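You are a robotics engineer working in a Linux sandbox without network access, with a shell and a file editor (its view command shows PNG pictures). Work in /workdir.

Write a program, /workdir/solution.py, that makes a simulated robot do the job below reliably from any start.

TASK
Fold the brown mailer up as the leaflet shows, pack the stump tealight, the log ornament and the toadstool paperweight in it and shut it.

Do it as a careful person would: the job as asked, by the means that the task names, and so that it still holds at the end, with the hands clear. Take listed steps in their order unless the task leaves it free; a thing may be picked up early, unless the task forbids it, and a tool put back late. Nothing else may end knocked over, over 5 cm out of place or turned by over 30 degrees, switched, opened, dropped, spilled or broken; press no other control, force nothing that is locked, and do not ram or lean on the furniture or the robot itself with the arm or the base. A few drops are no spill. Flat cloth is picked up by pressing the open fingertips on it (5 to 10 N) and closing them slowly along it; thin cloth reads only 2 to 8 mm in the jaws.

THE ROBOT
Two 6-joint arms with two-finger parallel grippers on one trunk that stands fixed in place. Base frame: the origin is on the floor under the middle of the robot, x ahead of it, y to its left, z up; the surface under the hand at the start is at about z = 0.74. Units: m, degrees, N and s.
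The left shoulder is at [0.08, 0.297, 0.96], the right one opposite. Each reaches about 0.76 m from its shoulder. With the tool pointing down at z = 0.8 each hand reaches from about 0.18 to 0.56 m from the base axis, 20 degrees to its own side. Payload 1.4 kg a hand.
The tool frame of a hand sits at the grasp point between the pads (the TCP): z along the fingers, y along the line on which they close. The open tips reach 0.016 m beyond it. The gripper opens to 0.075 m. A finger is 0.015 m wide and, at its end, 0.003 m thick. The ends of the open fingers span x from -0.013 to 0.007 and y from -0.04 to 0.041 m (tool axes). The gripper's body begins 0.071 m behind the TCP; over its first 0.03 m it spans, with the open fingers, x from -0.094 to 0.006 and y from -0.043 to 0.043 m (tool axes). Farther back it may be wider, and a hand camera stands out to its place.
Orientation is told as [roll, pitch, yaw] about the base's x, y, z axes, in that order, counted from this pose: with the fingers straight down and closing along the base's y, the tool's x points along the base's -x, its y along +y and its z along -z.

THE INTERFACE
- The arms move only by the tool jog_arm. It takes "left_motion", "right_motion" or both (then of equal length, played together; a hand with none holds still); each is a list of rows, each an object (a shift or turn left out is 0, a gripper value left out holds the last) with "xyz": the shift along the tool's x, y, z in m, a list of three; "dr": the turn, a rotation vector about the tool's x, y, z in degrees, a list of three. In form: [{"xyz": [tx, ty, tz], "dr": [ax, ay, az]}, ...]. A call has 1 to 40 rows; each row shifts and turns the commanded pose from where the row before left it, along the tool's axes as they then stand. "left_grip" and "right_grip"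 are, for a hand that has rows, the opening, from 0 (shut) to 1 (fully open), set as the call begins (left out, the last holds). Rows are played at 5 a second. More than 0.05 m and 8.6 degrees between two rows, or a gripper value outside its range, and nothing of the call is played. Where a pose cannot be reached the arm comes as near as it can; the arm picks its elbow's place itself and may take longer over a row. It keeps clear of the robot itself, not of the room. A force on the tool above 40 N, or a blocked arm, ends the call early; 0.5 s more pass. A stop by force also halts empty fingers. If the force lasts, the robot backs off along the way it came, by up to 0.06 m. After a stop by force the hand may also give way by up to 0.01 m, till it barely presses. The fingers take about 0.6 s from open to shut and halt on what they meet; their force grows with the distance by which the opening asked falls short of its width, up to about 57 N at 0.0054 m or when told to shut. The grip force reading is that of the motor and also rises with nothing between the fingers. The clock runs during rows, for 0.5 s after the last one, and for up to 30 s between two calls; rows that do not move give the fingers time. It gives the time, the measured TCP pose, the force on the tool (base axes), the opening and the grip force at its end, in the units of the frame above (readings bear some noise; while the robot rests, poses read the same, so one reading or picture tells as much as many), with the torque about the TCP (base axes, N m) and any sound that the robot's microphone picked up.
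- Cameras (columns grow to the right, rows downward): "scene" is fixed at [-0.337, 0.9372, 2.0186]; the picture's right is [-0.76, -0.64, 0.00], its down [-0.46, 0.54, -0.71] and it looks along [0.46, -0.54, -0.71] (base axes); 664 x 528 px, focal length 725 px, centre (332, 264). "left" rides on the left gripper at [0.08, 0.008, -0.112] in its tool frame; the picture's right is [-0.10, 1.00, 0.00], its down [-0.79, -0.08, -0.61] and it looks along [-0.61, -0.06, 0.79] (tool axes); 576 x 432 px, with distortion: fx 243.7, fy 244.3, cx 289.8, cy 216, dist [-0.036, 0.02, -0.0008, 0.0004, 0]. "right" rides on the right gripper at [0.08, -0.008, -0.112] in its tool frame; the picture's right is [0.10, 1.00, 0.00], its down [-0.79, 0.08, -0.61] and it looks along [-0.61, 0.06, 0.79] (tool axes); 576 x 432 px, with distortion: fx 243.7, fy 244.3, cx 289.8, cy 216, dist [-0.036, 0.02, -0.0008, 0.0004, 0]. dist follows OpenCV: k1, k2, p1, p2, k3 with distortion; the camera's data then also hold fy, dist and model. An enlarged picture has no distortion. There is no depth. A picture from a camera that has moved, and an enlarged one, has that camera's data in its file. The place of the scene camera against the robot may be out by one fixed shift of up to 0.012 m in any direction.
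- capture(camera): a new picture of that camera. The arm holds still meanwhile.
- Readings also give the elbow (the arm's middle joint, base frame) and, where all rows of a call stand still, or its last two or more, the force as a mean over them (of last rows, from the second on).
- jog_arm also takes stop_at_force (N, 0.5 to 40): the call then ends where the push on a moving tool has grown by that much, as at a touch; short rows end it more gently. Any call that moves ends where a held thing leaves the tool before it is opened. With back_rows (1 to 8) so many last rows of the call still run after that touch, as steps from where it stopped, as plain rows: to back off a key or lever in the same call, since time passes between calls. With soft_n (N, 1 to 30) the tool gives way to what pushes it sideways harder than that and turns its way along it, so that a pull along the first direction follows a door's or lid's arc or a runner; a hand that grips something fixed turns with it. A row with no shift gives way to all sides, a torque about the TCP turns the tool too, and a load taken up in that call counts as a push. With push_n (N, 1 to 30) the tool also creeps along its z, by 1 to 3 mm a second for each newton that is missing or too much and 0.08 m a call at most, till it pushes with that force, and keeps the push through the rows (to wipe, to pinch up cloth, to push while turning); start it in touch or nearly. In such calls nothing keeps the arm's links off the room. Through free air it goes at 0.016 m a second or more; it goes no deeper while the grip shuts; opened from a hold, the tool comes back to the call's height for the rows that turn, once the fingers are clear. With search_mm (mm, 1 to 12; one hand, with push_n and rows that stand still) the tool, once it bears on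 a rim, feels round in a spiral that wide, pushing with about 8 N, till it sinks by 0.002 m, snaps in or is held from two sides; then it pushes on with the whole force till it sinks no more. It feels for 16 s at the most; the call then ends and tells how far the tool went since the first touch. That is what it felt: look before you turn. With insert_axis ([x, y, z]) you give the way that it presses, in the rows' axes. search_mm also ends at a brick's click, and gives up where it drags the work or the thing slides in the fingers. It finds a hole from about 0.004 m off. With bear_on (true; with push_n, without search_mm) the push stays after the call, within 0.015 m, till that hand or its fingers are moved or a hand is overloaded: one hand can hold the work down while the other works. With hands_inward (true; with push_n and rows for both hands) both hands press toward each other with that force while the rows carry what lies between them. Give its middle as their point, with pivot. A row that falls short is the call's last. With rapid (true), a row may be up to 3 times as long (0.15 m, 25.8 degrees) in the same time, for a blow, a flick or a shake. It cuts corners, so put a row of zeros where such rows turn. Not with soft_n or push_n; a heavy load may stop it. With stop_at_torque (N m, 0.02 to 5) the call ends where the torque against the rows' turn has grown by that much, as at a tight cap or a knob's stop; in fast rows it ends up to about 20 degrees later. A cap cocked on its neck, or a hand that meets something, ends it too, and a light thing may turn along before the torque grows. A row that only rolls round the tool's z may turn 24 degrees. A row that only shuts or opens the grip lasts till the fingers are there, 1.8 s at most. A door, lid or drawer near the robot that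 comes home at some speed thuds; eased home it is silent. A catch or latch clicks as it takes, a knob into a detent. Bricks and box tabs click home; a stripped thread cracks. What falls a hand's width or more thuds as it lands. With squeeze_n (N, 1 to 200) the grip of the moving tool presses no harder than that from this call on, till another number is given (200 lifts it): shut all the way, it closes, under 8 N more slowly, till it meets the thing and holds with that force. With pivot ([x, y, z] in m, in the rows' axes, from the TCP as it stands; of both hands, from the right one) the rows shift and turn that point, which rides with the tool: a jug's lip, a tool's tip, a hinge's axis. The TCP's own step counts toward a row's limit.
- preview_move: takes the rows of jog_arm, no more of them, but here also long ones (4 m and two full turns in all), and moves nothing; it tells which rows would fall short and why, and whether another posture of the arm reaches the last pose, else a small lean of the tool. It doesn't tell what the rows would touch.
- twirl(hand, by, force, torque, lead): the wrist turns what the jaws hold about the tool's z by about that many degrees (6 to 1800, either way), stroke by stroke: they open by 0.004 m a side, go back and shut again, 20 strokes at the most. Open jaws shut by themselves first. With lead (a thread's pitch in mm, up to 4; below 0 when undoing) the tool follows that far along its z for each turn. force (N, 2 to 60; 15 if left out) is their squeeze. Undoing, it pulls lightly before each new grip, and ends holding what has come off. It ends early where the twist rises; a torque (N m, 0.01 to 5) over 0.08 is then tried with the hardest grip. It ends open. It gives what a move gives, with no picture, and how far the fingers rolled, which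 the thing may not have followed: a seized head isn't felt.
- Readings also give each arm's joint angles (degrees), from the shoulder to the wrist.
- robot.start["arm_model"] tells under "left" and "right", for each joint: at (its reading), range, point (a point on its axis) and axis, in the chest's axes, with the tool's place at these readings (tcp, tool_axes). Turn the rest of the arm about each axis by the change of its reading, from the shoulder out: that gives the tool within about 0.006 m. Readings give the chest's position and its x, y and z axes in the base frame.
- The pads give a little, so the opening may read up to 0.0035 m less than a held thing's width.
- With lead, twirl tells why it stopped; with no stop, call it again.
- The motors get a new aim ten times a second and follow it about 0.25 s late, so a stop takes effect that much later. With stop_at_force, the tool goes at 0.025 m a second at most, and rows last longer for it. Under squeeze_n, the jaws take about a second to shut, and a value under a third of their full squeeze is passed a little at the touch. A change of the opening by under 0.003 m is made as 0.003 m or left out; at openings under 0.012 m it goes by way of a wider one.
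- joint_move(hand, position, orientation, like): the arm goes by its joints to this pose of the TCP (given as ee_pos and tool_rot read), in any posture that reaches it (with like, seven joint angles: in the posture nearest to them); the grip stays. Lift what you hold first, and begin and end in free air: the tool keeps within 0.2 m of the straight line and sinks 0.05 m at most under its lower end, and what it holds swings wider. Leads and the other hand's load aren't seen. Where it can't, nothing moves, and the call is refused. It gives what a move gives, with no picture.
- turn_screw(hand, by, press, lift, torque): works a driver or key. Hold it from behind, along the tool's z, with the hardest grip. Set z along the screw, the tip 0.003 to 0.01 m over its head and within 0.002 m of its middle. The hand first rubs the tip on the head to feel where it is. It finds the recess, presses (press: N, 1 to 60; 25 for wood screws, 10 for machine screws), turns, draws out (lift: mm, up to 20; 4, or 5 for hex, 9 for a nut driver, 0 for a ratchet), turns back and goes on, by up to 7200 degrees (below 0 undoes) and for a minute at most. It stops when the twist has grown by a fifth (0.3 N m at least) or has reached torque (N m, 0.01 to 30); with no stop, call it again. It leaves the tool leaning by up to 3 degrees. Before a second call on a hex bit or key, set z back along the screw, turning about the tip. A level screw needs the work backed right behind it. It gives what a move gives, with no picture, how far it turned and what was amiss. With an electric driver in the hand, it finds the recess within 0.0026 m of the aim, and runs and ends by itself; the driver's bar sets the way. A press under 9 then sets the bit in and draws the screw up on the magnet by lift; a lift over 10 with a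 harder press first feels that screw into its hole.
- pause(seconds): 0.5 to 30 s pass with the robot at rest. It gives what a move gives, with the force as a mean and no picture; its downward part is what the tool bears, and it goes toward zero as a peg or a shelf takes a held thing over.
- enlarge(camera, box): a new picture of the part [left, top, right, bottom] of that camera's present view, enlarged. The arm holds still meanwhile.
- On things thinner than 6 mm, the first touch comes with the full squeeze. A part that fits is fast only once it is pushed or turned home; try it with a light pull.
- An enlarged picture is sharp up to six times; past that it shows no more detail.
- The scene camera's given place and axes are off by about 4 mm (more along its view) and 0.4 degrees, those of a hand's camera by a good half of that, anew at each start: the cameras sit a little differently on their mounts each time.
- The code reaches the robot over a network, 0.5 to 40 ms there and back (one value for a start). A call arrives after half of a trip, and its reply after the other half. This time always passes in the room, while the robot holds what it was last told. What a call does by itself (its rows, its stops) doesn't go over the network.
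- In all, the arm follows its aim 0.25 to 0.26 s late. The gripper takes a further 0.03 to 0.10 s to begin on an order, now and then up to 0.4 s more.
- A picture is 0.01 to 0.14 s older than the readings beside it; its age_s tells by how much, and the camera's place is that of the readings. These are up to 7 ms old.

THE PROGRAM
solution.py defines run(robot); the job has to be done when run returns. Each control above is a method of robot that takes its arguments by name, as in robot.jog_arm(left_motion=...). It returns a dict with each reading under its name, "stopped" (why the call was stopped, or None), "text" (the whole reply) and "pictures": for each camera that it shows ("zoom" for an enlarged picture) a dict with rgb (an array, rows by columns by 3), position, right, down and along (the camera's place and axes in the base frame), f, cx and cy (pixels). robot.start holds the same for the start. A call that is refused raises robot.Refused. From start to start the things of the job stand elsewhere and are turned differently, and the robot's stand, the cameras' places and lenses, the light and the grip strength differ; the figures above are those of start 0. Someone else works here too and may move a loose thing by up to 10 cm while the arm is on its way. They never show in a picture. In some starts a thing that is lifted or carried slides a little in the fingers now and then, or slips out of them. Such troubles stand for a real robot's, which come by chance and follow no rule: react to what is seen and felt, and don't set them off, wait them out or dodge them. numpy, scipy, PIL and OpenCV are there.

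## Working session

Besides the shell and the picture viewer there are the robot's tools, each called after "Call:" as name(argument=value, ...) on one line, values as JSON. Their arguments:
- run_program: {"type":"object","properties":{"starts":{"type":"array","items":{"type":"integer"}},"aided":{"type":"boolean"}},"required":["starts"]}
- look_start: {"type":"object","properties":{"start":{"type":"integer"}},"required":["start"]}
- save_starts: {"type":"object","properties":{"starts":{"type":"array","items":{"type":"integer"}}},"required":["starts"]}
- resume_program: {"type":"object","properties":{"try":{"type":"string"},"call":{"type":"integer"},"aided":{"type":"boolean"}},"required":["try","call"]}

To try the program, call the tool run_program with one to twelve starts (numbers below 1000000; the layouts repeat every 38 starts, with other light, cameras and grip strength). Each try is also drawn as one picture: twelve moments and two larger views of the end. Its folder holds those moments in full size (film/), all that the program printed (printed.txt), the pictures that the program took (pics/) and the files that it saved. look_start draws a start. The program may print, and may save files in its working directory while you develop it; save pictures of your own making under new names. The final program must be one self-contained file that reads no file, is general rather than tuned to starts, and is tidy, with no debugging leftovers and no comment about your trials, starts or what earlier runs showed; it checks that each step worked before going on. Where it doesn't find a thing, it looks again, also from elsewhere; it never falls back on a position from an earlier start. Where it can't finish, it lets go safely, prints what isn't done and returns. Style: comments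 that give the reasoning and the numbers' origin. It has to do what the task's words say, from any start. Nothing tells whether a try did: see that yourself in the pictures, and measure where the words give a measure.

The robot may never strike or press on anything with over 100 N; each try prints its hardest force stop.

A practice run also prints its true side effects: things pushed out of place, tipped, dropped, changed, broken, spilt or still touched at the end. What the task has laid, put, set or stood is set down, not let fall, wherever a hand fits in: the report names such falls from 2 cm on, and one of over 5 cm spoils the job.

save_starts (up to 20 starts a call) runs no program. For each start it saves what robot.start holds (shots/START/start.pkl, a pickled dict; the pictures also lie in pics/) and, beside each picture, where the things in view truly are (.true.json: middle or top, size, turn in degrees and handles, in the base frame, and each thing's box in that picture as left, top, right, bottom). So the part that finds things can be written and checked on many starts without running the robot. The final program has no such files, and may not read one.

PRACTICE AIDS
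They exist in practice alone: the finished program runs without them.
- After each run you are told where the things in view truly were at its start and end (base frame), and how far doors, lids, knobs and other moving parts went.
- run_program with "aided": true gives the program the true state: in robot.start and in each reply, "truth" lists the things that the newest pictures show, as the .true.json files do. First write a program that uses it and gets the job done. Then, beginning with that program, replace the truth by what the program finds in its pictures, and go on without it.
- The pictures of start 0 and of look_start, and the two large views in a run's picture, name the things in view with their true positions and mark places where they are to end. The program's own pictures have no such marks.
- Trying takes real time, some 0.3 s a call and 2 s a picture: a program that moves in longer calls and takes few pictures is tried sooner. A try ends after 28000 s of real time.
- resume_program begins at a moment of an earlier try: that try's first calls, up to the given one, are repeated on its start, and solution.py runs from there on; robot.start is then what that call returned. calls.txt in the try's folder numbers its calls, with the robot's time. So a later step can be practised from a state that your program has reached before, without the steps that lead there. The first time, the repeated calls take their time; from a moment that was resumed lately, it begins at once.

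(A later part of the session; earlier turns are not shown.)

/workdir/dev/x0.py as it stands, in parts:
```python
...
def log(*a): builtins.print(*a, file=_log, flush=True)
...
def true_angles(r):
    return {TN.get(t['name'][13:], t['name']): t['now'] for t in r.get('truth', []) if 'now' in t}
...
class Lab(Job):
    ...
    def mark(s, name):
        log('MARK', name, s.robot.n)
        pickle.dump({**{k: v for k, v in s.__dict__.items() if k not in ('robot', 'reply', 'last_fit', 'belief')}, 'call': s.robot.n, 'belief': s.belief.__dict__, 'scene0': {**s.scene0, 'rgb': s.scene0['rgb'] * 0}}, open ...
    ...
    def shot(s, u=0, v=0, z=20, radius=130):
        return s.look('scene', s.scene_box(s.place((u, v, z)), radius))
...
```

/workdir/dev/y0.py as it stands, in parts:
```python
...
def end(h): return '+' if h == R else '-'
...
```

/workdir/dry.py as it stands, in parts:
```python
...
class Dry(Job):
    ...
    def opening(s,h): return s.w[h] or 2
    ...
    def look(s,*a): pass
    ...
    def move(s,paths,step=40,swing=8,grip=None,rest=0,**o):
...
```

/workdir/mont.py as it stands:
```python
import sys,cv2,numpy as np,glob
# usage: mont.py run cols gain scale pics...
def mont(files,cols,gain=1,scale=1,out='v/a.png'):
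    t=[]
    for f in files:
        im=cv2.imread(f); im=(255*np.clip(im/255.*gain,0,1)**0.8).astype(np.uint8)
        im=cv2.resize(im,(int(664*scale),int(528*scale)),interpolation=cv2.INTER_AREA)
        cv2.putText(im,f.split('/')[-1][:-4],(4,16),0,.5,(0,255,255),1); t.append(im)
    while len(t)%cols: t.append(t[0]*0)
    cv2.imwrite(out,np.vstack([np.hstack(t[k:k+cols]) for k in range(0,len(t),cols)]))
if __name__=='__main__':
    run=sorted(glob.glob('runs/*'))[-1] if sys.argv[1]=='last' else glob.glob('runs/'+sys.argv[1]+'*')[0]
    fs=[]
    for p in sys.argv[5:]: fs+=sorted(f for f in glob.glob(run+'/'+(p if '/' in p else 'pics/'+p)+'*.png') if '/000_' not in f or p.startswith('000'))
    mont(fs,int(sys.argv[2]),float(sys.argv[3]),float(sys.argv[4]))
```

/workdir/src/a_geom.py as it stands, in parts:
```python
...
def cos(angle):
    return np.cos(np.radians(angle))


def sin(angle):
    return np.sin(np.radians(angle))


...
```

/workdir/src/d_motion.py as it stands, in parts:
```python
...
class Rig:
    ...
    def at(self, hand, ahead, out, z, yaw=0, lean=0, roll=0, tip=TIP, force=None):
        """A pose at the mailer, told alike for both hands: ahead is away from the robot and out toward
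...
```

```bash
cd /workdir && cat src/c_vision.py src/d_motion.py
```

```text
# -------------------------------------------------------------------- pictures

class View:
    """One picture with its camera's data."""

    def __init__(self, name, picture, reply):
        self.name, self.rgb = name, picture['rgb']
        self.height, self.width = self.rgb.shape[:2]
        self.focal = np.array([picture['f'], picture.get('fy', picture['f'])])
        self.centre = np.array([picture['cx'], picture['cy']])
        self.distortion = picture.get('dist', (0, 0, 0, 0))
        self.position = np.array(picture['position']) * 1000
        U, _, V = np.linalg.svd(np.stack([picture['right'], picture['down'], picture['along']], 1))
        self.axes = U @ V
        # Card is brown. Red less blue is linear in the light, so it places an edge without bias;
        # their ratio ignores shadows, so it tells regions apart.
        colour = self.rgb.astype(np.float32)
        self.warmth = colour[..., 0] - colour[..., 2]
        smooth = cv2.GaussianBlur(colour, (0, 0), 1.5) + 4
        self.hue = np.log(smooth[..., 0] / smooth[..., 2])
        self.hidden = np.zeros((self.height, self.width), np.uint8)
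        if name != 'scene':
            self.tool = p, R = tool_reading(reply, name)
            for piece in fingers(reply[name + '_width'] * 1000):
                self.hide(piece @ R.T + p, self.position, self.axes, 4)

    def pixels(self, local):
        """Pixels of points given in the camera's axes."""
        depth = np.maximum(local[..., 2], 10)
        x, y = local[..., 0] / depth, local[..., 1] / depth
        k1, k2, p1, p2 = self.distortion[:4]
        r2 = np.minimum(x * x + y * y, 4)
        gain = 1 + k1 * r2 + k2 * r2 * r2
        bent = [x * gain + 2 * p1 * x * y + p2 * (r2 + 2 * x * x), y * gain + p1 * (r2 + 2 * y * y) + 2 * p2 * x * y]
        return np.stack(bent, -1) * self.focal + self.centre

    def hide(self, piece, c, R, margin):
        """Mark the pixels that a convex piece covers, widened by a margin in mm."""
        local = (piece - c) @ R
        if local[:, 2].max() > 10:
            hull = cv2.convexHull(self.pixels(local).clip(-9000, 9000).astype(np.int32))
            cv2.fillConvexPoly(self.hidden, hull, 1)
            cv2.polylines(self.hidden, [hull], True, 1, 1 + int(2 * margin * self.focal[0] / max(local[:, 2].max(), 100)))

    def shows(self, uv):
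        """Which pixels lie in the picture and are not covered by the robot."""
        inside = (uv > 3).all(-1) & (uv[..., 0] < self.width - 4) & (uv[..., 1] < self.height - 4)
        return inside & (self.lookup(self.hidden, uv) == 0)

    def lookup(self, image, uv):
        return image[(uv[..., 1] + .5).astype(int).clip(0, self.height - 1),
                     (uv[..., 0] + .5).astype(int).clip(0, self.width - 1)]


def card_hits(placed, c, points, skip):
    """Along the rays from c through the points (at 1), the nearest hit on a panel other than skip."""
    nearest = np.full(len(points), np.inf)
    for name, (R, t, _) in placed.items():
        eye, rays = (c - t) @ R, (points - c) @ R
        with np.errstate(divide='ignore', invalid='ignore'):
            reach = -eye[2] / rays[:, 2]
        outline = PANELS[name][3]
        spot = eye[:2] + np.nan_to_num(reach, posinf=0, neginf=0)[:, None] * rays[:, :2]
        hit = (reach > 0) & (skip != name) & (spot > outline.min(0)).all(1) & (spot < outline.max(0)).all(1)
        hit[hit] = within(outline, spot[hit])
        nearest[hit] = np.minimum(nearest[hit], reach[hit])
    return nearest


class Outline:
    """The mailer's edges as a view should show them, given the terms x."""

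    def __init__(self, belief, view, x):
        c, axes, camera_twists = belief.camera(view, x)
        placed = belief.panels(x)
        points, normals, tangents, names = [], [], [], []
        for name, (R, t, _) in placed.items():
            p, n = EDGES[name]
            facing = UP * np.sign((c - t) @ R[:, 2])        # take the rim of the face that is seen
            points.append((p + facing * CARD / 2) @ R.T + t)
            normals.append(n @ R.T)
            tangents.append(np.cross(n, UP) @ R.T)
            names += [name] * len(p)
        points, normals, tangents = map(np.concatenate, (points, normals, tangents))
        names = np.array(names)
        local = (points - c) @ axes
        uv = view.pixels(local)
        seen = view.shows(uv) & (local[:, 2] > 20)
        behind = np.full(len(points), np.inf)
        behind[seen] = card_hits(placed, c, points[seen] + 1.5 * normals[seen], names[seen])
        gap = (behind - 1) * np.linalg.norm(local, axis=1)
        seen &= gap > -1
        points, normals, tangents, local = points[seen], normals[seen], tangents[seen], local[seen]
        self.uv, self.names = uv[seen], names[seen]
        self.on_card = np.isfinite(behind[seen])
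        self.along = unit(view.pixels(local + tangents @ axes) - self.uv)
        self.out = self.along @ [[0, -1], [1, 0]]
        self.out *= np.sign(((view.pixels(local + normals @ axes) - self.uv) * self.out).sum(1))[:, None]
        # Where the dark cut face is turned to the camera, the picture darkens outward whatever lies behind.
        self.either_way = self.on_card & ((unit(c - points) * normals).sum(1) < .25)
        # Pixels by which each point moves for a unit of each term.
        self.shift = np.zeros((len(points), 2, len(x)))
        for k in (0, 1):
            slope = np.stack([view.pixels(local + .5 * a)[:, k] - view.pixels(local - .5 * a)[:, k] for a in axes], 1)
            wrench = np.c_[np.cross(points, slope), slope]
            for name, (*_, twists) in placed.items():
                mine = self.names == name
                self.shift[mine, k] = wrench[mine] @ (twists - camera_twists).T
        self.slope = np.einsum('ik,ikn->in', self.out, self.shift)

    def spread(self, P):
        """How far the edges may lie from their expected place, in pixels."""
        return np.sqrt(((self.slope @ P) * self.slope).sum(1))

    def search(self, view, reach):
        """Offsets of the edges found across the outline within reach pixels, and their weights."""
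        image = cv2.GaussianBlur(view.warmth, (0, 0), max(.7, reach / 10))
        steps = np.arange(-reach, reach + .1, .5)
        spots = self.uv[:, None] + self.out[:, None] * steps[None, :, None]
        profile = sum(map_coordinates(image, (spots + k * self.along[:, None]).T[::-1], order=1, mode='nearest').T
                      for k in (-1.5, 0, 1.5))
        drop = -gaussian_filter1d(profile, 1.2, axis=1, order=1)
        drop[self.either_way] = abs(drop[self.either_way])
        rows = np.arange(len(drop))
        best = np.argmax(drop * np.exp(-.5 * (steps / reach) ** 2), 1).clip(1, len(steps) - 2)
        before, peak, after = (drop[rows, best + k] for k in (-1, 0, 1))
        offset = steps[best] + .5 * np.clip(.5 * (before - after) / np.minimum(before - 2 * peak + after, -1e-6), -1, 1)
        strong = max(np.percentile(peak, 70), 1e-3) * np.where(self.on_card, .4, .8)
        return offset, np.clip(peak / strong, 0, 1) ** 2


def lock_on(belief, view, x, rng):
    """Find the outline roughly: try guesses drawn from the belief and narrow down on the best."""
    P = belief.P
    for _ in range(8):
        outline = Outline(belief, view, x)
        free = np.flatnonzero(~outline.on_card)[::2]
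        if len(free) < 15:
            break
        band = np.percentile(outline.spread(P), 70)
        if band < 2:
            break
        values, vectors = np.linalg.eigh(P)
        guesses = rng.standard_normal((1200, len(x))) @ (vectors * np.sqrt(values.clip(0))).T
        guesses[0] = 0
        uv = outline.uv[free] + (guesses @ outline.shift[free].reshape(-1, len(x)).T).reshape(len(guesses), -1, 2)
        step = outline.out[free] * np.clip(band / 2, 3, 14)
        contrast = view.lookup(view.hue, uv - step) - view.lookup(view.hue, uv + step)
        score = (np.clip(contrast / .6, -1, 1) * view.shows(uv)).sum(1)
        best = guesses[np.argsort(-score)[:40]]
        # Keep only what moves the outline, so that unseen terms stay at their means.
        J = outline.slope[free]
        gain = np.linalg.solve(np.linalg.inv(belief.P) + J.T @ J / len(free) * 25, J.T @ J / len(free) * 25)
        x = belief.x + gain @ (x + best[:10].mean(0) - belief.x)
        P = .6 * np.cov(best.T) + .12 * P
    return x


def fit_outline(belief, view, x, reaches):
    """Iterated Kalman update on the outline's edges. Returns the terms, their covariance, the
    outline and for each of its points how well the picture bears it out (0 to 1)."""
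    prior = np.linalg.inv(belief.P)
    for reach in reaches:
        outline = Outline(belief, view, x)
        if len(outline.uv) < 20:
            return None
        offset, strength = outline.search(view, reach)
        J, step = outline.slope, np.zeros(len(x))
        tolerance = max(.7, reach / 5)
        for _ in range(6):
            support = strength / (1 + ((offset - J @ step) / (1.5 * tolerance)) ** 2) ** 2
            weight = support / (1.2 * tolerance) ** 2
            information = prior + J.T @ (J * weight[:, None])
            step = np.linalg.solve(information, J.T @ (weight * offset) + prior @ (belief.x - x))
        x = x + step
    return x, np.linalg.inv(information), outline, support


def table_map(belief, view, image, grid, z=TABLE):
    """An image as it falls on a level plane, sampled at the grid's (x, y), and where it is seen."""
    c, R, _ = belief.camera(view, belief.x)
    local = (np.dstack([grid, np.full(grid.shape[:2], z)]) - c) @ R
    uv = view.pixels(local).astype(np.float32)
    return cv2.remap(image, uv[..., 0], uv[..., 1], cv2.INTER_LINEAR), view.shows(uv) & (local[..., 2] > 20)


def find_blank(belief, view):
    """The flat blank's (x, y, yaw) and the share of its outline that the view bears out."""
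    cell, half = 4., 72
    grid = np.stack(np.meshgrid(np.arange(-100, 960, cell), np.arange(-640, 680, cell), indexing='ij'), -1)
    hue, seen = table_map(belief, view, view.hue, grid, TABLE + CARD)
    points, normals = (np.concatenate([edges[k] for edges in EDGES.values()])[:, :2] for k in (0, 1))
    free = ~np.any([within(panel[3], points + 8 * normals) for panel in PANELS.values()], 0)
    points, normals = points[free][::2], normals[free][::2]
    # Contrast across the outline for 24 directions, so that trying a place is a sum of shifted maps.
    contrast = []
    for direction in range(0, 360, 15):
        dx, dy = round(2 * cos(direction)), round(2 * sin(direction))
        inner, outer = (np.roll(hue, (s * dx, s * dy), (0, 1)) for s in (1, -1))
        contrast.append(np.clip((inner - outer) / .6, -1, 1) * seen)
    rows, columns = hue.shape[0] - 2 * half, hue.shape[1] - 2 * half
    best = (-1, None)
    for yaw in range(-180, 180, 3):
        R = rz(yaw)[:2, :2]
        corners = np.round(points @ R.T / cell).astype(int) + half
        turned = normals @ R.T
        directions = np.round(np.degrees(np.arctan2(turned[:, 1], turned[:, 0])) / 15).astype(int) % 24
        score = sum(contrast[d][i:i + rows, j:j + columns] for (i, j), d in zip(corners.clip(0, 2 * half), directions))
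        i, j = np.unravel_index(score.argmax(), score.shape)
        best = max(best, (score[i, j] / len(points), (*grid[i + half, j + half], yaw)))
    return best[1], best[0]


# ---------------------------------------------------------------------- motion

class Failed(Exception):
    """A step that could not be done."""


# Degrees by which each joint gives way to 1 N m, servo and structure together.
GIVE = np.array([.7, .75, .7, 4.3, 4.5, 5.5])
# Points of the hand in the tool frame. The tips touch a surface about 2 mm before their nominal 16.
TIP = np.array([0., 0., 18.])


def pressing(hand, pose, point, force):
    """The command under which the soft arm stands at pose while this point of the tool exerts force."""
    p, R = pose
    solution = joints(hand, p, R)
    if solution is None:
        return pose
    contact = p + R @ point
    for give, pivot, axis in list(zip(GIVE, *solution[1:]))[::-1]:
        Q = turn(axis * give * (axis @ cross(contact - pivot, force)) / 1000)
        p, R = pivot + Q @ (p - pivot), Q @ R
    return p, R


class Rig:
    """The robot, commanded in true poses."""

    def __init__(self, robot):
        self.robot, self.reply = robot, robot.start
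        self.belief = Belief()
        self.scene0 = robot.start.get('pictures', {}).get('scene')
        self.rng = np.random.default_rng(0)
        self.command = {hand: tool_reading(self.reply, hand) for hand in HANDS}    # the robot keeps this between calls
        self.goal = {hand: self.pose(hand) for hand in HANDS}
        self.trim = {hand: np.zeros(3) for hand in HANDS}

    def pose(self, hand):
        return self.belief.true_pose(hand, *tool_reading(self.reply, hand))

    def force(self, hand):
        return np.array(self.reply.get(hand + '_mean force', self.reply[hand + '_contact_force']))

    def opening(self, hand):
        return self.reply[hand + '_width'] * 1000

    def move(self, paths, step=40, swing=8, grip=None, rest=0, **options):
        """Take the hands through their lists of poses, in step with each other. step and swing are the
        mm and degrees of a row, which lasts 0.2 s; grip gives openings in mm. False if it was stopped."""
        grip = grip or {}
        hands = [hand for hand in HANDS if hand in paths or hand in grip]
        dense = {hand: [self.goal[hand]] for hand in hands}
        for k in range(max([len(path) for path in paths.values()], default=0)):
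            legs = {hand: (dense[hand][-1], paths[hand][k] if k < len(paths.get(hand, ())) else dense[hand][-1])
                    for hand in hands}
            count = max(max(np.linalg.norm(b[0] - a[0]) / step, np.linalg.norm(turn_vector(a[1].T @ b[1])) / swing)
                        for a, b in legs.values())
            count = max(1, int(np.ceil(count - .01)))
            for hand, (a, b) in legs.items():
                dense[hand] += [blend(a, b, (i + 1) / count) for i in range(count)]
        rows = {}
        for hand in hands:
            rows[hand] = self.rows(hand, dense[hand], hand in paths) + [{'xyz': [0, 0, 0]}] * rest
            rows[hand] = rows[hand] or [{'xyz': [0, 0, 0]}]
        for first in range(0, len(rows[hands[0]]), 40):
            call = {hand + '_motion': rows[hand][first:first + 40] for hand in hands}
            call.update({hand + '_grip': width / 75 for hand, width in grip.items()})
            self.reply = self.robot.jog_arm(**call, **options)
            if self.reply['stopped'] or 'out of reach' in self.reply['text']:
                for hand in hands:
                    self.resync(hand)
                return False
        return True

    def rows(self, hand, poses, moving):
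        """Rows through the poses after the first. What the belief has changed since the last call,
        and with it the reading that belongs to the first pose, is spread over them."""
        if not moving:
            return [{'xyz': [0, 0, 0]}] * (len(poses) - 1)
        readings = [self.belief.read_pose(hand, p + self.trim[hand], R) for p, R in poses]
        p, R = self.command[hand]
        shift, twist = p - readings[0][0], turn_vector(R @ readings[0][1].T)
        rows = []
        for k, (q, Q) in enumerate(readings[1:], 1):
            left = max(0, 1 - k / min(len(poses) - 1, 6))
            q, Q = q + left * shift, turn(left * twist) @ Q
            move, spin = R.T @ (q - p), turn_vector(R.T @ Q)
            # A row may not exceed 50 mm or 8.6 degrees; what is cut off goes into the next.
            move, spin = move * min(1, 49 / (np.linalg.norm(move) + 1e-9)), spin * min(1, 8.55 / (np.linalg.norm(spin) + 1e-9))
            rows.append({'xyz': (move / 1000).tolist(), 'dr': spin.tolist()})
            p, R = p + R @ move, R @ turn(spin)
        self.command[hand], self.goal[hand] = (p, R), poses[-1]
        return rows

    def resync(self, hand):
        """After a stop, or a row that fell short, the robot's commanded pose is where the hand stands."""
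        self.command[hand], self.goal[hand] = tool_reading(self.reply, hand), self.pose(hand)
        self.trim[hand] = np.zeros(3)

    def settle(self, hands, tolerance=1.):
        """Joint friction leaves a hand up to 4 mm off; in free air, aim that much farther."""
        for _ in range(3):
            miss = {hand: self.goal[hand][0] - self.pose(hand)[0] for hand in hands}
            off = [hand for hand in hands if np.linalg.norm(miss[hand]) > tolerance]
            if not off:
                return
            self.move({hand: [(self.goal[hand][0], self.goal[hand][1])] for hand in off})
            for hand in off:
                self.trim[hand] = (self.trim[hand] + self.goal[hand][0] - self.pose(hand)[0]).clip(-6, 6)
            self.move({hand: [self.goal[hand]] for hand in off})

    def look(self, camera, box=None):
        if box is None:
            picture = self.robot.capture(camera=camera)['pictures'][camera]
        else:
            picture = self.robot.enlarge(camera=camera, box=box)['pictures']['zoom']
        return View(camera, picture, self.reply)

    def scene_box(self, centre, radius):
        """The part of the scene picture that holds a ball around centre."""
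        view = View('scene', self.scene0, self.reply)
        c, R, _ = self.belief.camera(view, self.belief.x)
        local = (centre - c) @ R
        half = np.minimum(view.focal[0] * radius / local[2] * np.array([view.width / view.height, 1]), view.centre)
        middle = np.clip(view.pixels(local), half, 2 * view.centre - half)
        return [int(k) for k in (*(middle - half), *(middle + half))]

    def observe(self, view, jitter=1., need=.45):
        """Update the belief from a view, if that bears out enough of the outline. Returns that share."""
        belief = self.belief
        belief.reset(belief.at['jitter'], 0, jitter * np.array([.3, .3, .3, .07, .07, .07]) * (.2 if view.name == 'scene' else 1))
        x = lock_on(belief, view, belief.x.copy(), self.rng)
        fit = fit_outline(belief, view, x, (10, 7, 5, 4, 3, 3))
        if fit is None:
            return 0
        x, P, outline, support = fit
        share = np.mean(support > .2)
        self.last_fit = outline, support, belief.x.copy(), x
        if share >= need:
            belief.x, belief.P = x, P
        return share

    def place(self, point, R=None):
        """A point, or a pose, of the mailer's frame in the base frame."""
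        M, origin = self.belief.frame()
        point = M @ np.asarray(point, float) + origin
        return point if R is None else (point, M @ R)

    def bench(self):
        """The mailer's frame, turned by quarters to lie nearest to the base frame."""
        M, origin = self.belief.frame()
        return M @ rz(-90 * round(self.belief.x[self.belief.at['mailer']][2] / 90)), origin

    def at(self, hand, ahead, out, z, yaw=0, lean=0, roll=0, tip=TIP, force=None):
        """A pose at the mailer, told alike for both hands: ahead is away from the robot and out toward
        the hand's own side. yaw turns the fins inward, roll swings the tips inward. tip is the point of
        the tool that goes to the place, its y outward; force (ahead, out, up) is what it exerts there."""
        W, origin = self.bench()
        mirror = np.array([1, SIDE[hand], 1])
        R = W @ attitude(-SIDE[hand] * yaw, lean, -SIDE[hand] * roll)
        pose = origin + W @ (mirror * (ahead, out, z)) - R @ (mirror * tip), R
        return pose if force is None else pressing(hand, pose, mirror * tip, W @ (mirror * force))

    def spot(self, hand, tip=TIP):
        """Where a point of the tool is, as (ahead, out, z)."""
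        (W, origin), (p, R) = self.bench(), self.pose(hand)
        mirror = np.array([1, SIDE[hand], 1])
        return mirror * (W.T @ (p + R @ (mirror * tip) - origin))
```

```bash
cd /workdir && cat src/e_job.py dev/x0.py; cat build.sh resume.sh L; ./L 033 . | tail -70
```

```text
# --------------------------------------------------------------------- the job

PAD = np.array([0, 12.5, 17.5])
OTHER = {'left': 'right', 'right': 'left'}


def lifted(pose, height):
    return pose[0] + height * UP, pose[1]


class Job(Rig):
    edge = 200.
    lane = 0

    def stand_by(self, *hands, height=170, out=230):
        """Up, then aside, with the camera on the mailer."""
        self.move({hand: [lifted(self.goal[hand], max(0, TABLE + 110 - self.goal[hand][0][2])),
                          self.at(hand, -30, out, height, 60, 0, 0)] for hand in hands})

    # ---------------------------------------------------------- moving the blank

    def route(self, start, target):
        """Places (x, y, yaw) from start to target, 20 mm or 6 degrees apart."""
        count = int(max(np.linalg.norm(target[:2] - start[:2]) / 20, abs(target[2] - start[2]) / 6)) + 1
        return np.linspace(start, target, count + 1)

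    def drag_paths(self, route):
        """For each hand the path of a spot on the card, such that both can follow the route farthest."""
        spots = np.array([(u, v, CARD) for u in (-60, 0, 60) for v in (-85, 0, 85, 165, 240)]
                         + [(s * u, v, CARD) for s in (1, -1) for u, v in ((122, 0), (188, 0), (112, 82), (112, -82))], float)
        paths = np.array([[rz(yaw) @ spot + (x, y, TABLE) for x, y, yaw in route] for spot in spots])
        room = {hand: np.array([[min(joint_margin(hand, *self.dragging(hand, p)), p[0] - max(self.edge + 25, 240)) for p in path]
                                for path in paths]) for hand in HANDS}
        best = (0, None)
        for i, left in enumerate(paths):
            for j, right in enumerate(paths):
                slack = np.min([room['left'][i], room['right'][j], left[:, 1] - right[:, 1] - 70], 0)
                count = np.argmin(np.r_[slack > 5, False])
                apart = np.linalg.norm(spots[i] - spots[j])
                if count and apart > 160:
                    score = count + min(slack[:count].min(), 30) / 60 + min(apart, 280) / 600
                    if score > best[0]:
                        best = score, {'left': left[:count], 'right': right[:count]}
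        return best[1]

    @staticmethod
    def dragging(hand, point, force=np.zeros(3)):
        R = attitude(0, 15, -25 * SIDE[hand])
        return pressing(hand, (point - R @ TIP, R), TIP, force)

    def slide_blank(self, target):
        """Pressed fingertips grip the card better than the table does, so it follows them."""
        belief = self.belief
        for _ in range(5):
            place = belief.x[belief.at['mailer']]
            if np.linalg.norm(target[:2] - place[:2]) < 15 and abs(target[2] - place[2]) < 5:
                return
            route = self.route(place, target)
            paths = self.drag_paths(route)

            def both(index, heights, load=0):
                return {hand: [self.dragging(hand, path[index] + z * UP, -load * UP) for z in heights] for hand, path in paths.items()}
            self.move(both(0, (70, 14)), grip={hand: 0 for hand in HANDS})
            self.move(both(0, (2,)), step=6)
            self.move(both(0, (2,), 3), step=6)
            self.move({hand: [self.dragging(hand, p, 3 * (.6 * unit(p - before) - UP)) for before, p in zip(path, path[1:])]
                       for hand, path in paths.items()}, step=20, rest=1)
            self.move(both(-1, (8, 90)))
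            belief.reset(belief.at['mailer'], route[len(paths['left']) - 1], [15, 15, 8])
            self.stand_by(*HANDS)
            self.observe(self.look('scene', self.scene_box(self.place((0, 70, 0)), 230)))
            for hand in HANDS:
                self.observe(self.look(hand))

    # ------------------------------------------------------------------ folding

    def anchor(self, hand, out, opening=60, lean=30, ahead=0, load=15, push=0):
        """Press two open fingertips on the card, the hand leaning away from the other one."""
        self.move({hand: [self.at(hand, ahead, out, 90, 90, lean), self.at(hand, ahead, out, 14, 90, lean)]}, grip={hand: opening})
        self.move({hand: [self.at(hand, ahead, out, 3, 90, lean), self.at(hand, ahead, out, 5, 90, lean, force=(0, -push, -load))]}, step=7, swing=3)

    def unanchor(self, hand, out, lean=30, ahead=0):
        self.move({hand: [self.at(hand, ahead, out, 12, 90, lean), self.at(hand, ahead, out + 25, 90, 90, lean)]})

    def pad(self, hand, out, z, roll, force=None):
        """The pose that puts the inner corner of the outer fingertip, open by 25 mm, at (out, z)."""
        return self.at(hand, self.lane, out, z, 0, 0, roll, PAD, force and (0, *force))

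    def pick_edge(self, hand, edge, length):
        """Raise a flap that lies flat. The rubber pad is pushed against its cut edge and takes it up by friction."""
        self.move({hand: [self.pad(hand, edge + 20, 60, 20), self.pad(hand, edge + 7, 12, 20)]}, grip={hand: 25})
        self.move({hand: [self.pad(hand, edge + 7, 1, 20, (0, -2))]}, step=5)
        self.move({hand: [self.pad(hand, edge, 1, 20, (-push, -down)) for push, down in ((3, 4), (6, 4), (7, 3), (7, 2), (7, 1))]}, step=8)
        self.move({hand: [self.pad(hand, edge - length * (1 - cos(a)), 1 + length * sin(a), 20 + .5 * a, (-push, 0))
                          for a, push in ((0, 7), (2, 7), (4, 7), (7, 7), (11, 6), (16, 6), (22, 5), (28, 4), (35, 4))]}, step=10)

    def on_panel(self, hand, crease, angle, radius, roll, force=0):
        """The pad's corner on the outer face of a panel that stands at angle on the crease."""
        return self.pad(hand, crease + radius * cos(angle) + 1.5 * sin(angle), 1.5 + radius * sin(angle) - 1.5 * cos(angle),
                        roll, (-force * sin(angle), force * cos(angle)))


# ---- development helpers
import builtins, pickle, time
np.set_printoptions(precision=1, suppress=True, linewidth=200)
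_log = open('log.txt', 'w')
def log(*a): builtins.print(*a, file=_log, flush=True)
TN = {'front wall': 'front', 'back wall': 'back', 'lid': 'lid', 'tuck flap': 'tuck'}
for _a, _e in (('right', '+'), ('left', '-')):
    TN.update({_a + ' front ear': 'front ear' + _e, _a + ' back ear': 'back ear' + _e, _a + ' outer wall': 'outer' + _e, _a + ' wall top': 'top' + _e, _a + ' inner wall': 'inner' + _e, _a + ' wing': 'wing' + _e, _a + ' lid wing': 'wing' + _e})
def true_angles(r):
    return {TN.get(t['name'][13:], t['name']): t['now'] for t in r.get('truth', []) if 'now' in t}
def true_mailer(r):
    for t in r.get('truth', []):
        if t['name'] == 'brown mailer': return np.array([t['centre'][0] * 1000, t['centre'][1] * 1000, t['yaw'], t['tilt']])
def short(d, lim=1.5): return ' '.join('%s%d' % (k.replace('front ear', 'fe').replace('back ear', 'be') + ':', round(v)) for k, v in d.items() if abs(v) > lim)
def ints(a): return '-' if a is None else '(' + ','.join('%d' % round(k) for k in a) + ')'
CAL = ((-40, 160, 130, 45, 0, 0), (30, 160, 70, 95, 0, -20), (-20, 140, 60, 80, 25, 15), (-50, 140, 70, 30, 25, -25), (-40, 90, 70, -15, 10, 25), (10, 130, 60, 5, -5, -5))
STATE = None
class Spy:
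    def __init__(s, robot): s.robot = robot; s.n = 0; s.start = robot.start; s.Refused = robot.Refused
    def __getattr__(s, name):
        def call(**kw):
            r = getattr(s.robot, name)(**kw); s.n += 1; s.last = r
            odd = [l for l in r['text'].split('\n') if l and not l.startswith(('time', 'left_', 'right_', 'chest', 'stops so far', 'left joints allow', 'right joints allow'))]
            if odd and name not in ('capture', 'enlarge'): log('   #%d' % s.n, name, len(kw.get('left_motion', kw.get('right_motion', ()))), ' | '.join(odd)[:300])
            return r
        return call
class Lab(Job):
    n = 0; tag = ''
    def __init__(s, robot):
        super().__init__(Spy(robot))
        if STATE: s.restore()
    def mark(s, name):
        log('MARK', name, s.robot.n)
        pickle.dump({**{k: v for k, v in s.__dict__.items() if k not in ('robot', 'reply', 'last_fit', 'belief')}, 'call': s.robot.n, 'belief': s.belief.__dict__, 'scene0': {**s.scene0, 'rgb': s.scene0['rgb'] * 0}}, open('mark_%s.pkl' % name, 'wb'))
    def restore(s):
        import zlib, base64
        d = pickle.loads(zlib.decompress(base64.b64decode(STATE))); s.belief.__dict__.update(d.pop('belief')); s.robot.n = d.pop('call'); s.__dict__.update(d)
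    def move(s, paths, *a, **kw):
        for h, w in paths.items():
            m = min(joint_margin(h, *p) for p in w)
            if m < 2: log('   MARGIN', h, round(m), [None if joints(h, *p) is None else ints(joints(h, *p)[0]) for p in w if joint_margin(h, *p) == m][:1])
        ok = super().move(paths, *a, **kw)
        import sys
        s.say(sys._getframe(1).f_code.co_name + ':%d' % s.robot.n, paths)
        return ok
    def say(s, tag, hands=()):
        r = s.reply; o = ['%.0fs' % r['time'], tag]; W, og = s.bench()
        for h in hands:
            m = np.array([1, SIDE[h], 1]); p, R = s.goal[h]
            o += [h[0].upper(), ints(m * (W.T @ (p + R @ TIP - og))) + '>' + ints(s.spot(h)), 'F' + ints(-m * (W.T @ s.force(h))), 'w%.0f' % s.opening(h)]
        log(*o, '|', short(true_angles(r)), ints(true_mailer(r)))
    def shot(s, u=0, v=0, z=20, radius=130):
        return s.look('scene', s.scene_box(s.place((u, v, z)), radius))
    def observe(s, view, *a, **kw):
        s.keep(view); x0 = s.belief.x.copy(); sh = super().observe(view, *a, **kw); b = s.belief; tr = true_angles(s.robot.last)
        log('   see', s.robot.n, view.name, '%.2f' % sh, 'moved', (b.x - x0)[b.at['mailer']], 'err', short({k: v - tr[k] for k, v in b.angles().items() if k in tr}, 2.5))
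        return sh
    def keep(s, view, tag=''):
        pickle.dump(dict(view={k: v for k, v in view.__dict__.items() if k not in ('warmth', 'hue')}, x=s.belief.x, P=s.belief.P, reply={k: v for k, v in s.robot.last.items() if k != 'pictures'}, tag=tag), open('view%03d.pkl' % s.robot.n, 'wb'))
    def cheat(s, spread=2):
        for k, v in true_angles(s.reply).items():
            if k in CREASES: s.belief.reset(s.belief.index(k), v, spread if abs(v) > 1 else .3)
    def calibrate(s):
        b = s.belief
        s.move({h: [(np.array([300, 400 * SIDE[h], 950.]), attitude(-20 * SIDE[h]))] for h in HANDS}, grip={'left': 0, 'right': 0})
        view = s.look('scene'); p, sc = find_blank(b, view)
        b.reset(b.at['mailer'], p, [12, 12, 2]); log('blank', np.array(p), sc, s.observe(view), s.observe(s.shot(0, 70, 0, 230)), true_mailer(s.reply))
        c = s.place((0, 50, 0)); c[:2] = c[:2].clip([390, -40], [420, 50])
        for dx, dy, z, yaw, lean, roll in CAL:
            s.move({h: [(c + [dx, dy * SIDE[h], z], attitude(-yaw * SIDE[h], lean, -roll * SIDE[h]))] for h in HANDS})
            for h in HANDS: s.observe(s.look(h))
        log('mailer', b.x[b.at['mailer']], true_mailer(s.reply))
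#!/bin/bash
# usage: build.sh devfile...   (no argument: the final program)
cd /workdir; cat src/*.py > solution.py; if [ $# -gt 0 ]; then cat dev/x0.py >> solution.py; for f in "$@"; do cat dev/$f.py >> solution.py; done; fi; python3 -m py_compile solution.py
#!/bin/bash
# usage: resume.sh runprefix mark devfile...
cd /workdir; r=$(ls -d runs/$1* | head -1); m=$2; shift; shift; ./build.sh "$@"
python3 - <<F
import zlib,base64,pickle
b=open('$r/mark_$m.pkl','rb').read()
open('solution.py','a').write('\nSTATE=%r\n'%base64.b64encode(zlib.compress(b)))
print('$r','call',pickle.loads(b)['call'])
F
#!/bin/bash
# L run-prefix [from-pattern]: log without the calibration part
for d in /workdir/runs/$1*; do echo "== $d"; awk -v p="${2:-^mailer|^MARK}" 'f; $0~p{f=1}' $d/log.txt | cut -c1-${W:-210}; done
== /workdir/runs/033_start22
172s inside:109 L (-95,104,-63)>(-14,48,1) F(2,-2,-24) w0 | front:84 fe-:-29 back:80 be-:-27 fe+:-29 (410,-4,-90,0)
174s ear:110 R (-110,109,15)>(-111,112,18) F(2,-2,-3) w0 | fe+:-29 front:83 fe-:-29 back:80 be-:-27 (411,-4,-90,0)
178s ear:111 R (-17,97,29)>(-17,101,26) F(-1,-2,1) w0 | fe+:76 front:83 fe-:-29 back:80 be+:-26 be-:-27 (411,-4,-90,0)
180s ear:112 R (-58,52,17)>(-45,53,24) F(-2,-1,-1) w0 | fe+:172 front:78 fe-:-29 back:80 be-:-27 be+:-26 (411,-4,-90,0)
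183s ear:113 R (-16,141,82)>(-13,140,82) F(0,0,1) w0 | front:78 fe+:89 fe-:-29 back:80 be-:-27 be+:-26 (411,-4,-90,0)
   MARGIN right -99 [None]
   #114 jog_arm 8 right hand out of reach, approached as far as the arm can: row 7 (row 7: the arm can't take that pose from this posture; short by 0.008 m and 3.0 degrees)
185s ear:114 R (108,136,36)>(108,136,36) F(-2,1,0) w0 | front:78 be+:-26 fe-:-29 back:80 be-:-27 fe+:89 (411,-4,-90,0)
189s ear:115 R (12,95,25)>(18,97,24) F(-3,-1,1) w0 | be+:84 fe+:89 front:78 fe-:-29 back:79 be-:-27 (411,-4,-90,0)
191s ear:116 R (52,52,31)>(51,51,33) F(1,0,-1) w0 | be+:171 front:78 back:77 fe+:89 fe-:-29 be-:-27 (411,-4,-90,0)
194s ear:117 R (15,141,80)>(18,139,82) F(-2,0,1) w0 | front:78 be+:87 fe-:-29 back:77 fe+:85 be-:-27 (411,-4,-90,0)
MARK ears+ 117
196s engage:119 R (0,212,16)>(6,212,20) F(-1,0,-1) w25 | front:78 fe-:-29 back:77 be-:-27 be+:87 fe+:85 (411,-4,-90,0)
198s engage:120 R (-2,213,0)>(4,213,6) F(2,-1,-3) w25 | front:78 fe-:-29 back:77 be-:-27 be+:87 fe+:85 (411,-4,-90,0)
200s engage:121 R (-3,169,14)>(4,200,7) F(1,-8,0) w26 | front:78 fe-:-29 back:77 be-:-27 be+:87 fe+:85 (411,-4,-90,0)
201s raise_side:122 R (-5,156,47)>(4,189,43) F(0,-6,0) w26 | inner+:21 front:78 top+:16 fe-:-29 back:77 be-:-27 be+:87 fe+:85 (411,-4,-90,0)
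203s raise_side:123 R (0,220,50)>(2,221,48) F(3,1,-1) w25 | front:78 inner+:5 fe-:-29 back:77 top+:2 be-:-27 fe+:85 be+:87 (411,-4,-90,0)
205s raise_side:124 R (0,197,7)>(7,211,4) F(-1,-6,-1) w0 | inner+:6 front:78 top+:2 fe-:-29 back:77 be-:-27 fe+:85 be+:87 (411,-4,-90,0)
208s raise_side:125 R (-2,68,97)>(1,72,100) F(2,-3,-3) w0 | inner+:16 top+:14 front:78 outer+:92 fe+:100 be+:99 fe-:-29 back:77 be-:-27 (411,-4,-90,0)
210s raise_side:126 R (0,215,60)>(4,213,63) F(2,1,0) w0 | front:78 inner+:7 fe-:-29 back:77 top+:4 be-:-27 outer+:43 fe+:89 be+:87 (411,-4,-90,0)
MARK raised+ 126
212s roll_side:128 R (0,196,49)>(7,195,52) F(0,-1,-1) w58 | inner+:7 front:78 top+:3 fe-:-29 back:77 outer+:43 be-:-27 be+:87 fe+:89 (411,-4,-90,0)
213s roll_side:129 R (0,172,60)>(3,172,61) F(-2,-2,2) w58 | inner+:7 top+:3 front:78 outer+:50 fe-:-29 back:77 fe+:89 be+:87 be-:-27 (411,-4,-90,0)
214s roll_side:130 R (-1,126,81)>(2,128,81) F(-2,-1,1) w58 | inner+:7 top+:4 front:78 outer+:78 fe+:89 be+:87 fe-:-29 back:77 be-:-27 (411,-4,-90,0)
216s roll_side:131 R (-5,82,73)>(-1,89,71) F(-1,-3,0) w58 | top+:20 inner+:19 outer+:94 fe+:109 front:78 be+:107 fe-:-29 back:77 be-:-27 (411,-4,-90,0)
217s roll_side:132 R (-8,79,65)>(-1,84,68) F(0,-2,-3) w58 | top+:37 inner+:19 outer+:94 fe+:109 front:78 be+:109 fe-:-29 back:77 be-:-27 (411,-4,-90,0)
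218s roll_side:133 R (-9,79,58)>(-1,82,64) F(3,-3,-2) w58 | top+:52 inner+:19 outer+:94 fe+:109 front:78 be+:109 fe-:-29 back:77 be-:-27 (411,-4,-90,0)
219s roll_side:136 R (-11,83,48)>(-1,82,59) F(4,-3,-4) w58 | top+:70 inner+:21 outer+:94 fe+:109 front:78 be+:110 fe-:-29 back:77 be-:-27 (411,-4,-90,0)
220s roll_side:137 R (-11,89,38)>(1,82,54) F(1,-2,-4) w58 | top+:63 inner+:47 outer+:94 fe+:108 be+:107 front:78 fe-:-29 back:77 be-:-27 (411,-4,-90,0)
221s roll_side:138 R (-10,100,26)>(3,87,40) F(0,1,-3) w58 | top+:64 inner+:67 outer+:89 fe+:93 be+:93 front:78 fe-:-29 back:77 be-:-27 (411,-4,-90,0)
222s roll_side:139 R (-9,108,19)>(4,92,35) F(0,1,-2) w58 | top+:62 outer+:89 inner+:80 fe+:92 be+:92 front:78 fe-:-29 back:77 be-:-27 (411,-4,-90,0)
MARK tent+ 141
224s roll_side:142 R (0,90,22)>(7,87,31) F(1,-1,-3) w16 | inner+:112 outer+:90 top+:55 fe+:89 be+:89 front:78 fe-:-29 back:78 be-:-27 (411,-4,-90,0)
226s roll_side:144 | inner+:103 outer+:89 top+:48 fe+:89 be+:89 front:78 fe-:-29 back:78 be-:-27 (411,-4,-90,0)
228s roll_side:145 R (-30,200,120)>(-25,200,120) F(-2,1,0) w30 | front:78 fe-:-29 back:78 be-:-27 top+:34 inner+:59 fe+:89 be+:87 (411,-4,-90,0)
MARK side+ 146
```

```bash
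cd /workdir && cat > dev/y1.py <<'E'
def run(robot):
    s = Lab(robot); b = s.belief; h = R
    def tell(): log('      grasp', s.reply['right_grasp_force'], s.opening(R), {k: round(v, 1) for k, v in true_angles(s.reply).items() if k.endswith('+') or k in ('front', 'back')})
    log([t for t in robot.start['truth'] if 'mailer' in t['name']][:6])
    s.move({h: [s.at(h, 0, 90, 22, 0, 30)]}, grip={h: 0}, rest=8, squeeze_n=15); tell(); s.look(L)
    s.move({}, grip={h: 0}, rest=8, squeeze_n=40); tell()
    s.move({}, grip={h: 0}, rest=8, squeeze_n=200); tell(); s.look(L); s.look(R)
    for f in (5, 10, 15, 22):
        s.move({h: [s.at(h, 0, 90, 28, 0, 30, force=(0, 0, -f))]}, step=5); tell()
    s.look(L); s.look(R)
    s.move({}, grip={h: 30}, rest=3); tell()
    s.move({h: [s.at(h, -20, 90, 90, 0, 30), s.at(h, -30, 200, 120, 0, 20, 20)]}); tell(); s.look(L)
E
./resume.sh 033_start22 tent+ y0 y1; ls runs | tail -3
```

```text
runs/033_start22 call 141
031_start22
032_start22
033_start22
```

Call:
resume_program(try="033_start22", call=141, aided=true)

```text
start 22: the program ran to its end; ended at 238 s after 15 calls; force stops 1, the hardest at 40 N; side effects: none; picture: runs/034_start22/film.png
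truly, at the start (base frame, m): brown mailer middle [0.407, 0.004, 0.741], turned -101.0 degrees; stump tealight middle [0.324, 0.222, 0.75], turned 47.0 degrees; brown mailer inside top [0.411, 0.003, 0.743], turned -101.0 degrees; log ornament middle [0.447, 0.277, 0.75], turned -112.0 degrees; toadstool paperweight middle [0.598, -0.297, 0.75], turned -25.0 degrees; brown mailer left front ear middle [0.348, 0.131, 0.741], turned to -0.0 degrees (shut 90.0, open 0.0); brown mailer right front ear middle [0.304, -0.092, 0.741], turned to -0.0 degrees (shut 90.0, open 0.0); brown mailer front wall middle [0.325, 0.02, 0.741], turned to 0.0 degrees (shut 90.0, open 0.0); brown mailer left outer wall middle [0.43, 0.125, 0.741], turned to -0.0 degrees (shut 90.0, open 0.0); brown mailer left wall top middle [0.437, 0.157, 0.741], turned to 0.0 degrees (shut 90.0, open 0.0); brown mailer left inner wall middle [0.443, 0.189, 0.741], turned to 0.0 degrees (shut 90.0, open 0.0); brown mailer right outer wall middle [0.383, -0.117, 0.741], turned to -0.0 degrees (shut 90.0, open 0.0); brown mailer right wall top middle [0.377, -0.149, 0.741], turned to 0.0 degrees (shut 90.0, open 0.0); brown mailer right inner wall middle [0.371, -0.181, 0.741], turned to 0.0 degrees (shut 90.0, open 0.0); brown mailer left back ear middle [0.509, 0.1, 0.741], turned to 0.0 degrees (shut 90.0, open 0.0); brown mailer right back ear middle [0.466, -0.123, 0.741], turned to 0.0 degrees (shut 90.0, open 0.0)
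truly, at the end (base frame, m): brown mailer middle [0.404, -0.023, 0.741], turned -91.0 degrees; stump tealight middle [0.33, 0.395, 0.75], turned 48.0 degrees; toadstool paperweight middle [0.598, -0.297, 0.75], turned -25.0 degrees; brown mailer left outer wall middle [0.406, 0.1, 0.742], turned to 0.6 degrees (shut 90.0, open 0.0); brown mailer front wall middle [0.347, -0.022, 0.771], turned to 83.8 degrees (shut 90.0, open 0.0); brown mailer left front ear middle [0.337, 0.089, 0.768], turned to -29.3 degrees (shut 90.0, open 0.0); brown mailer back wall middle [0.461, -0.024, 0.771], turned to 82.8 degrees (shut 90.0, open 0.0); brown mailer left back ear middle [0.473, 0.088, 0.768], turned to -23.4 degrees (shut 90.0, open 0.0); brown mailer left wall top middle [0.406, 0.133, 0.742], turned to 0.2 degrees (shut 90.0, open 0.0); brown mailer right wall top middle [0.401, -0.152, 0.792], turned to 34.1 degrees (shut 90.0, open 0.0); brown mailer right inner wall middle [0.402, -0.125, 0.805], turned to 72.7 degrees (shut 90.0, open 0.0); brown mailer left lid wing middle [0.474, 0.08, 0.853], turned to 0.1 degrees (shut 90.0, open 0.0); brown mailer left inner wall middle [0.407, 0.165, 0.743], turned to 0.1 degrees (shut 90.0, open 0.0); brown mailer right outer wall middle [0.402, -0.134, 0.765], turned to 52.7 degrees (shut 90.0, open 0.0); brown mailer lid middle [0.472, -0.024, 0.852], turned to -0.2 degrees (shut 90.0, open 0.0); brown mailer right lid wing middle [0.47, -0.127, 0.853], turned to 0.3 degrees (shut 90.0, open 0.0)
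truly, parts that move: brown mailer left front ear turns from 90 (shut) to 0 (open) degrees: -0 at the start, -29.3 to -0 on the way, -29.3 at the end; brown mailer right front ear turns from 90 (shut) to 0 (open) degrees: -0 at the start, -29.4 to 171.6 on the way, 89.3 at the end; brown mailer front wall turns from 90 (shut) to 0 (open) degrees: 0 at the start, 0 to 83.8 on the way, 83.8 at the end; brown mailer left outer wall turns from 90 (shut) to 0 (open) degrees: -0 at the start, -0 to 0.6 on the way, 0.6 at the end; brown mailer left wall top turns from 90 (shut) to 0 (open) degrees: 0 at the start, 0 to 0.2 on the way, 0.2 at the end; brown mailer left inner wall turns from 90 (shut) to 0 (open) degrees: 0 at the start, 0 to 0.1 on the way, 0.1 at the end; brown mailer right outer wall turns from 90 (shut) to 0 (open) degrees: -0 at the start, -0 to 94 on the way, 52.7 at the end; brown mailer right wall top turns from 90 (shut) to 0 (open) degrees: 0 at the start, -0.3 to 70.4 on the way, 34.1 at the end
```

```bash
cd /workdir && W=900 ./L 034 . ; head -1 runs/034_start22/log.txt | cut -c1-1500; python3 mont.py 034 3 1.3 0.8 '*' | tail -1
```

```text
== /workdir/runs/034_start22
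224s run:142 R (0,90,22)>(8,84,30) F(1,0,-1) w27 | inner+:96 outer+:89 top+:58 fe+:89 be+:89 front:78 fe-:-29 back:77 be-:-27 (411,-4,-90,0)
      grasp 5.9 26.599999999999998 {'inner+': 96.3, 'outer+': 88.7, 'top+': 58.3, 'front ear+': 89.1, 'back ear+': 89.2, 'front': 77.8, 'back': 77.3, 'wing+': 0.3}
227s run:144 | inner+:121 outer+:90 top+:55 fe+:90 be+:90 front:79 fe-:-29 back:78 be-:-27 (411,-4,-90,0)
      grasp 28.2 10.5 {'inner+': 120.6, 'outer+': 90.2, 'top+': 54.7, 'front ear+': 89.8, 'back ear+': 89.8, 'front': 78.6, 'back': 78.2, 'wing+': 0.3}
229s run:145 | inner+:123 outer+:90 top+:56 fe+:90 be+:90 front:79 fe-:-29 back:79 be-:-27 (411,-4,-90,0)
      grasp 58.7 8.0 {'inner+': 123.3, 'outer+': 90.5, 'top+': 55.8, 'front ear+': 89.9, 'back ear+': 89.9, 'front': 79.1, 'back': 78.9, 'wing+': 0.3}
230s run:148 R (-17,99,12)>(7,90,29) F(-1,1,-3) w8 | inner+:123 outer+:90 top+:56 fe+:90 be+:90 front:80 fe-:-29 back:79 be-:-27 (411,-4,-90,0)
      grasp 59.0 8.0 {'inner+': 122.9, 'outer+': 90.5, 'top+': 56.5, 'front ear+': 89.9, 'back ear+': 89.9, 'front': 79.5, 'back': 79.3, 'wing+': 0.3}
232s run:149 R (-34,109,-3)>(6,90,28) F(0,-1,-10) w8 | inner+:123 outer+:90 top+:56 fe+:90 be+:90 front:80 fe-:-29 back:80 be-:-27 (411,-4,-90,0)
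      grasp 59.3 8.0 {'inner+': 122.8, 'outer+': 90.5, 'top+': 56.5, 'front ear+': 89.9, 'back ear+': 89.9, 'front': 79.8, 'back': 79.7, 'wing+': 0.3}
234s run:150 R (-52,119,-16)>(5,92,27) F(2,-2,-13) w8 | inner+:123 outer+:90 top+:57 fe+:90 be+:90 front:80 fe-:-29 back:80 be-:-27 (411,-4,-90,0)
      grasp 58.9 8.0 {'inner+': 122.7, 'outer+': 90.5, 'top+': 56.7, 'front ear+': 89.9, 'back ear+': 89.9, 'front': 80.0, 'back': 80.0, 'wing+': 0.3}
236s run:151 R (-78,133,-32)>(3,92,26) F(0,-1,-22) w8 | inner+:122 outer+:90 top+:57 fe+:90 be+:90 front:80 fe-:-29 back:80 be-:-27 (411,-4,-90,0)
      grasp 59.0 8.0 {'inner+': 122.2, 'outer+': 90.5, 'top+': 57.2, 'front ear+': 89.9, 'back ear+': 89.9, 'front': 80.2, 'back': 80.2, 'wing+': 0.3}
   #154 jog_arm 3 stopped in row 1 (right hand): the force on the tool passed its limit at 40 N (the readings are from after the stop); the commanded pose is now the measured one
236s run:154 | fe+:89 inner+:110 outer+:89 top+:48 be+:89 front:80 fe-:-29 back:80 be-:-27 (413,-18,-88,0)
      grasp 0.4 30.099999999999998 {'front ear+': 89.3, 'inner+': 110.5, 'outer+': 89.2, 'top+': 48.1, 'back ear+': 89.3, 'front': 80.3, 'back': 80.3}
238s run:155 R (-30,200,120)>(-36,204,114) F(0,0,1) w30 | fe-:-29 front:84 back:83 be-:-23 top+:34 inner+:73 outer+:53 (404,-23,-91,0)
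      grasp 0.1 30.099999999999998 {'front': 83.8, 'back': 82.8, 'top+': 34.1, 'inner+': 72.7, 'outer+': 52.7}
[{'name': 'brown mailer', 'centre': [0.411, -0.004, 0.741], 'size': [0.186, 0.108, 0.003], 'yaw': -90.0, 'tilt': 0, 'foot_top_z': [0.74, 0.743]}, {'name': 'brown mailer inside', 'top': [0.415, -0.004, 0.743], 'size': [0.142, 0.081], 'yaw': -90.0}, {'name': 'brown mailer right wall top', 'centre': [0.41, -0.095, 0.802], 'moves': 'turns', 'axis': [-1.0, 0.01, 0.0], 'pivot': [0.41, -0.098, 0.8], 'now': 61.9, 'shut_open': [90.0, 0.0]}, {'name': 'brown mailer right outer wall', 'centre': [0.41, -0.097, 0.771], 'moves': 'turns', 'axis': [-1.0, 0.01, 0.0], 'pivot': [0.41, -0.097, 0.741], 'now': 89.1, 'shut_open': [90.0, 0.0]}, {'name': 'brown mailer right inner wall', 'centre': [0.41, -0.074, 0.781], 'handles': [[0.411, -0.06, 0.765]], 'moves': 'turns', 'axis': [-1.0, 0.01, 0.0], 'pivot': [0.41, -0.092, 0.804], 'now': 79.6, 'shut_open': [90.0, 0.0]}, {'name': 'brown mailer right front ear', 'centre': [0.374, -0.093, 0.774], 'handles': [[0.392, -0.092, 0.774]], 'moves': 'turns', 'axis': [-0.21, 0.0, 0.98], 'pivot': [0.35, -0.093, 0.771], 'now': 91.7, 'shut_open': [90.0, 0.0]}]
```

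```bash
cd /workdir
cat > dev/y1.py <<'E'
def upright(s, h):
    P = lambda a, z, f=0: s.at(h, a, 65, z, 80, 0, 0, force=(f, 0, 0))
    s.move({h: [P(-85, 110), P(-85, 42)]}, grip={h: 0})
    s.move({h: [P(-61, 42, 2.5)]}, step=12)
    s.move({h: [P(-80, 45), P(-80, 110)]}, step=20)
    P = lambda a, out: s.at(h, a, out, 120, 0, 20, 45)
    s.move({h: [P(20, 175), P(100, 165), P(100, 108)]})
    s.move({h: [P(42, 108)]}, step=15)
    s.move({h: [P(85, 108), P(85, 165), P(20, 175)]}, step=25)
def roll_side(s, h, o0=46, t0=20):
    s.lane = 0; K = np.array([0, -29, 17.5])
    def K_at(o, t, roll, f=0, gap=3, lean=30, r=40):
        d = lambda a: np.array([cos(a), sin(a)]); psi = o + t
        out, z = (93.3, 1.5) + 59 * d(o) + 6.7 * d(o + .6 * t) + r * d(psi) - gap * d(psi + 90)
        return s.at(h, 0, out, z, 0, lean, roll, K, (0, *(f * d(psi + 90))))
    s.move({h: [K_at(o0, t0, 58, 0, 30, 15)]}, grip={h: 58}, rest=2)
    for o, t, roll, f in ((o0, t0, 58, 0), (70, t0 + 8, 52, 1), (92, 40, 45, 2), (92, 55, 35, 2.5), (92, 70, 25, 2.5), (92, 90, 10, 3), (92, 110, 0, 3), (92, 130, 0, 3), (92, 145, 0, 3)):
        s.move({h: [K_at(o, t, roll, f, lean=min(30, o / 2.5))]}, step=12)
    s.mark('tent' + end(h))
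def run(robot):
    s = Lab(robot); b = s.belief; h = R
    def tell(): log('      grasp', s.reply['right_grasp_force'], s.opening(R), {k: round(v, 1) for k, v in true_angles(s.reply).items() if k.endswith('+') or k in ('front', 'back')})
    s.move({h: [s.at(h, -30, 215, 130, 20, 15, 30)]})
    upright(s, h); s.mark('upright'); s.shot(93, 0, 40, 110)
    s.move({h: [s.at(h, 0, 235, 110, 0, 15, 55)]})
    roll_side(s, h)
    P = lambda z, f=0: s.at(h, 0, 95, z, 0, 30, -10, force=(0, 0, -f))
    s.move({h: [P(22, 2)]}, grip={h: 40}, rest=2); tell()
    s.move({}, grip={h: 0}, rest=10, squeeze_n=20); tell(); s.look(L); s.look(R)
    for f in (5, 10):
        s.move({h: [P(20, f)]}, step=5); tell()
    s.move({h: [P(20, 0)]}, step=8); tell()
    s.move({}, grip={h: 40}, rest=3); tell()
    s.move({h: [s.at(h, -20, 90, 90, 0, 30), s.at(h, -30, 200, 120, 0, 20, 20)]}); tell(); s.look(L)
E
./resume.sh 033_start22 raised+ y0 y1
```

```text
runs/033_start22 call 126
```

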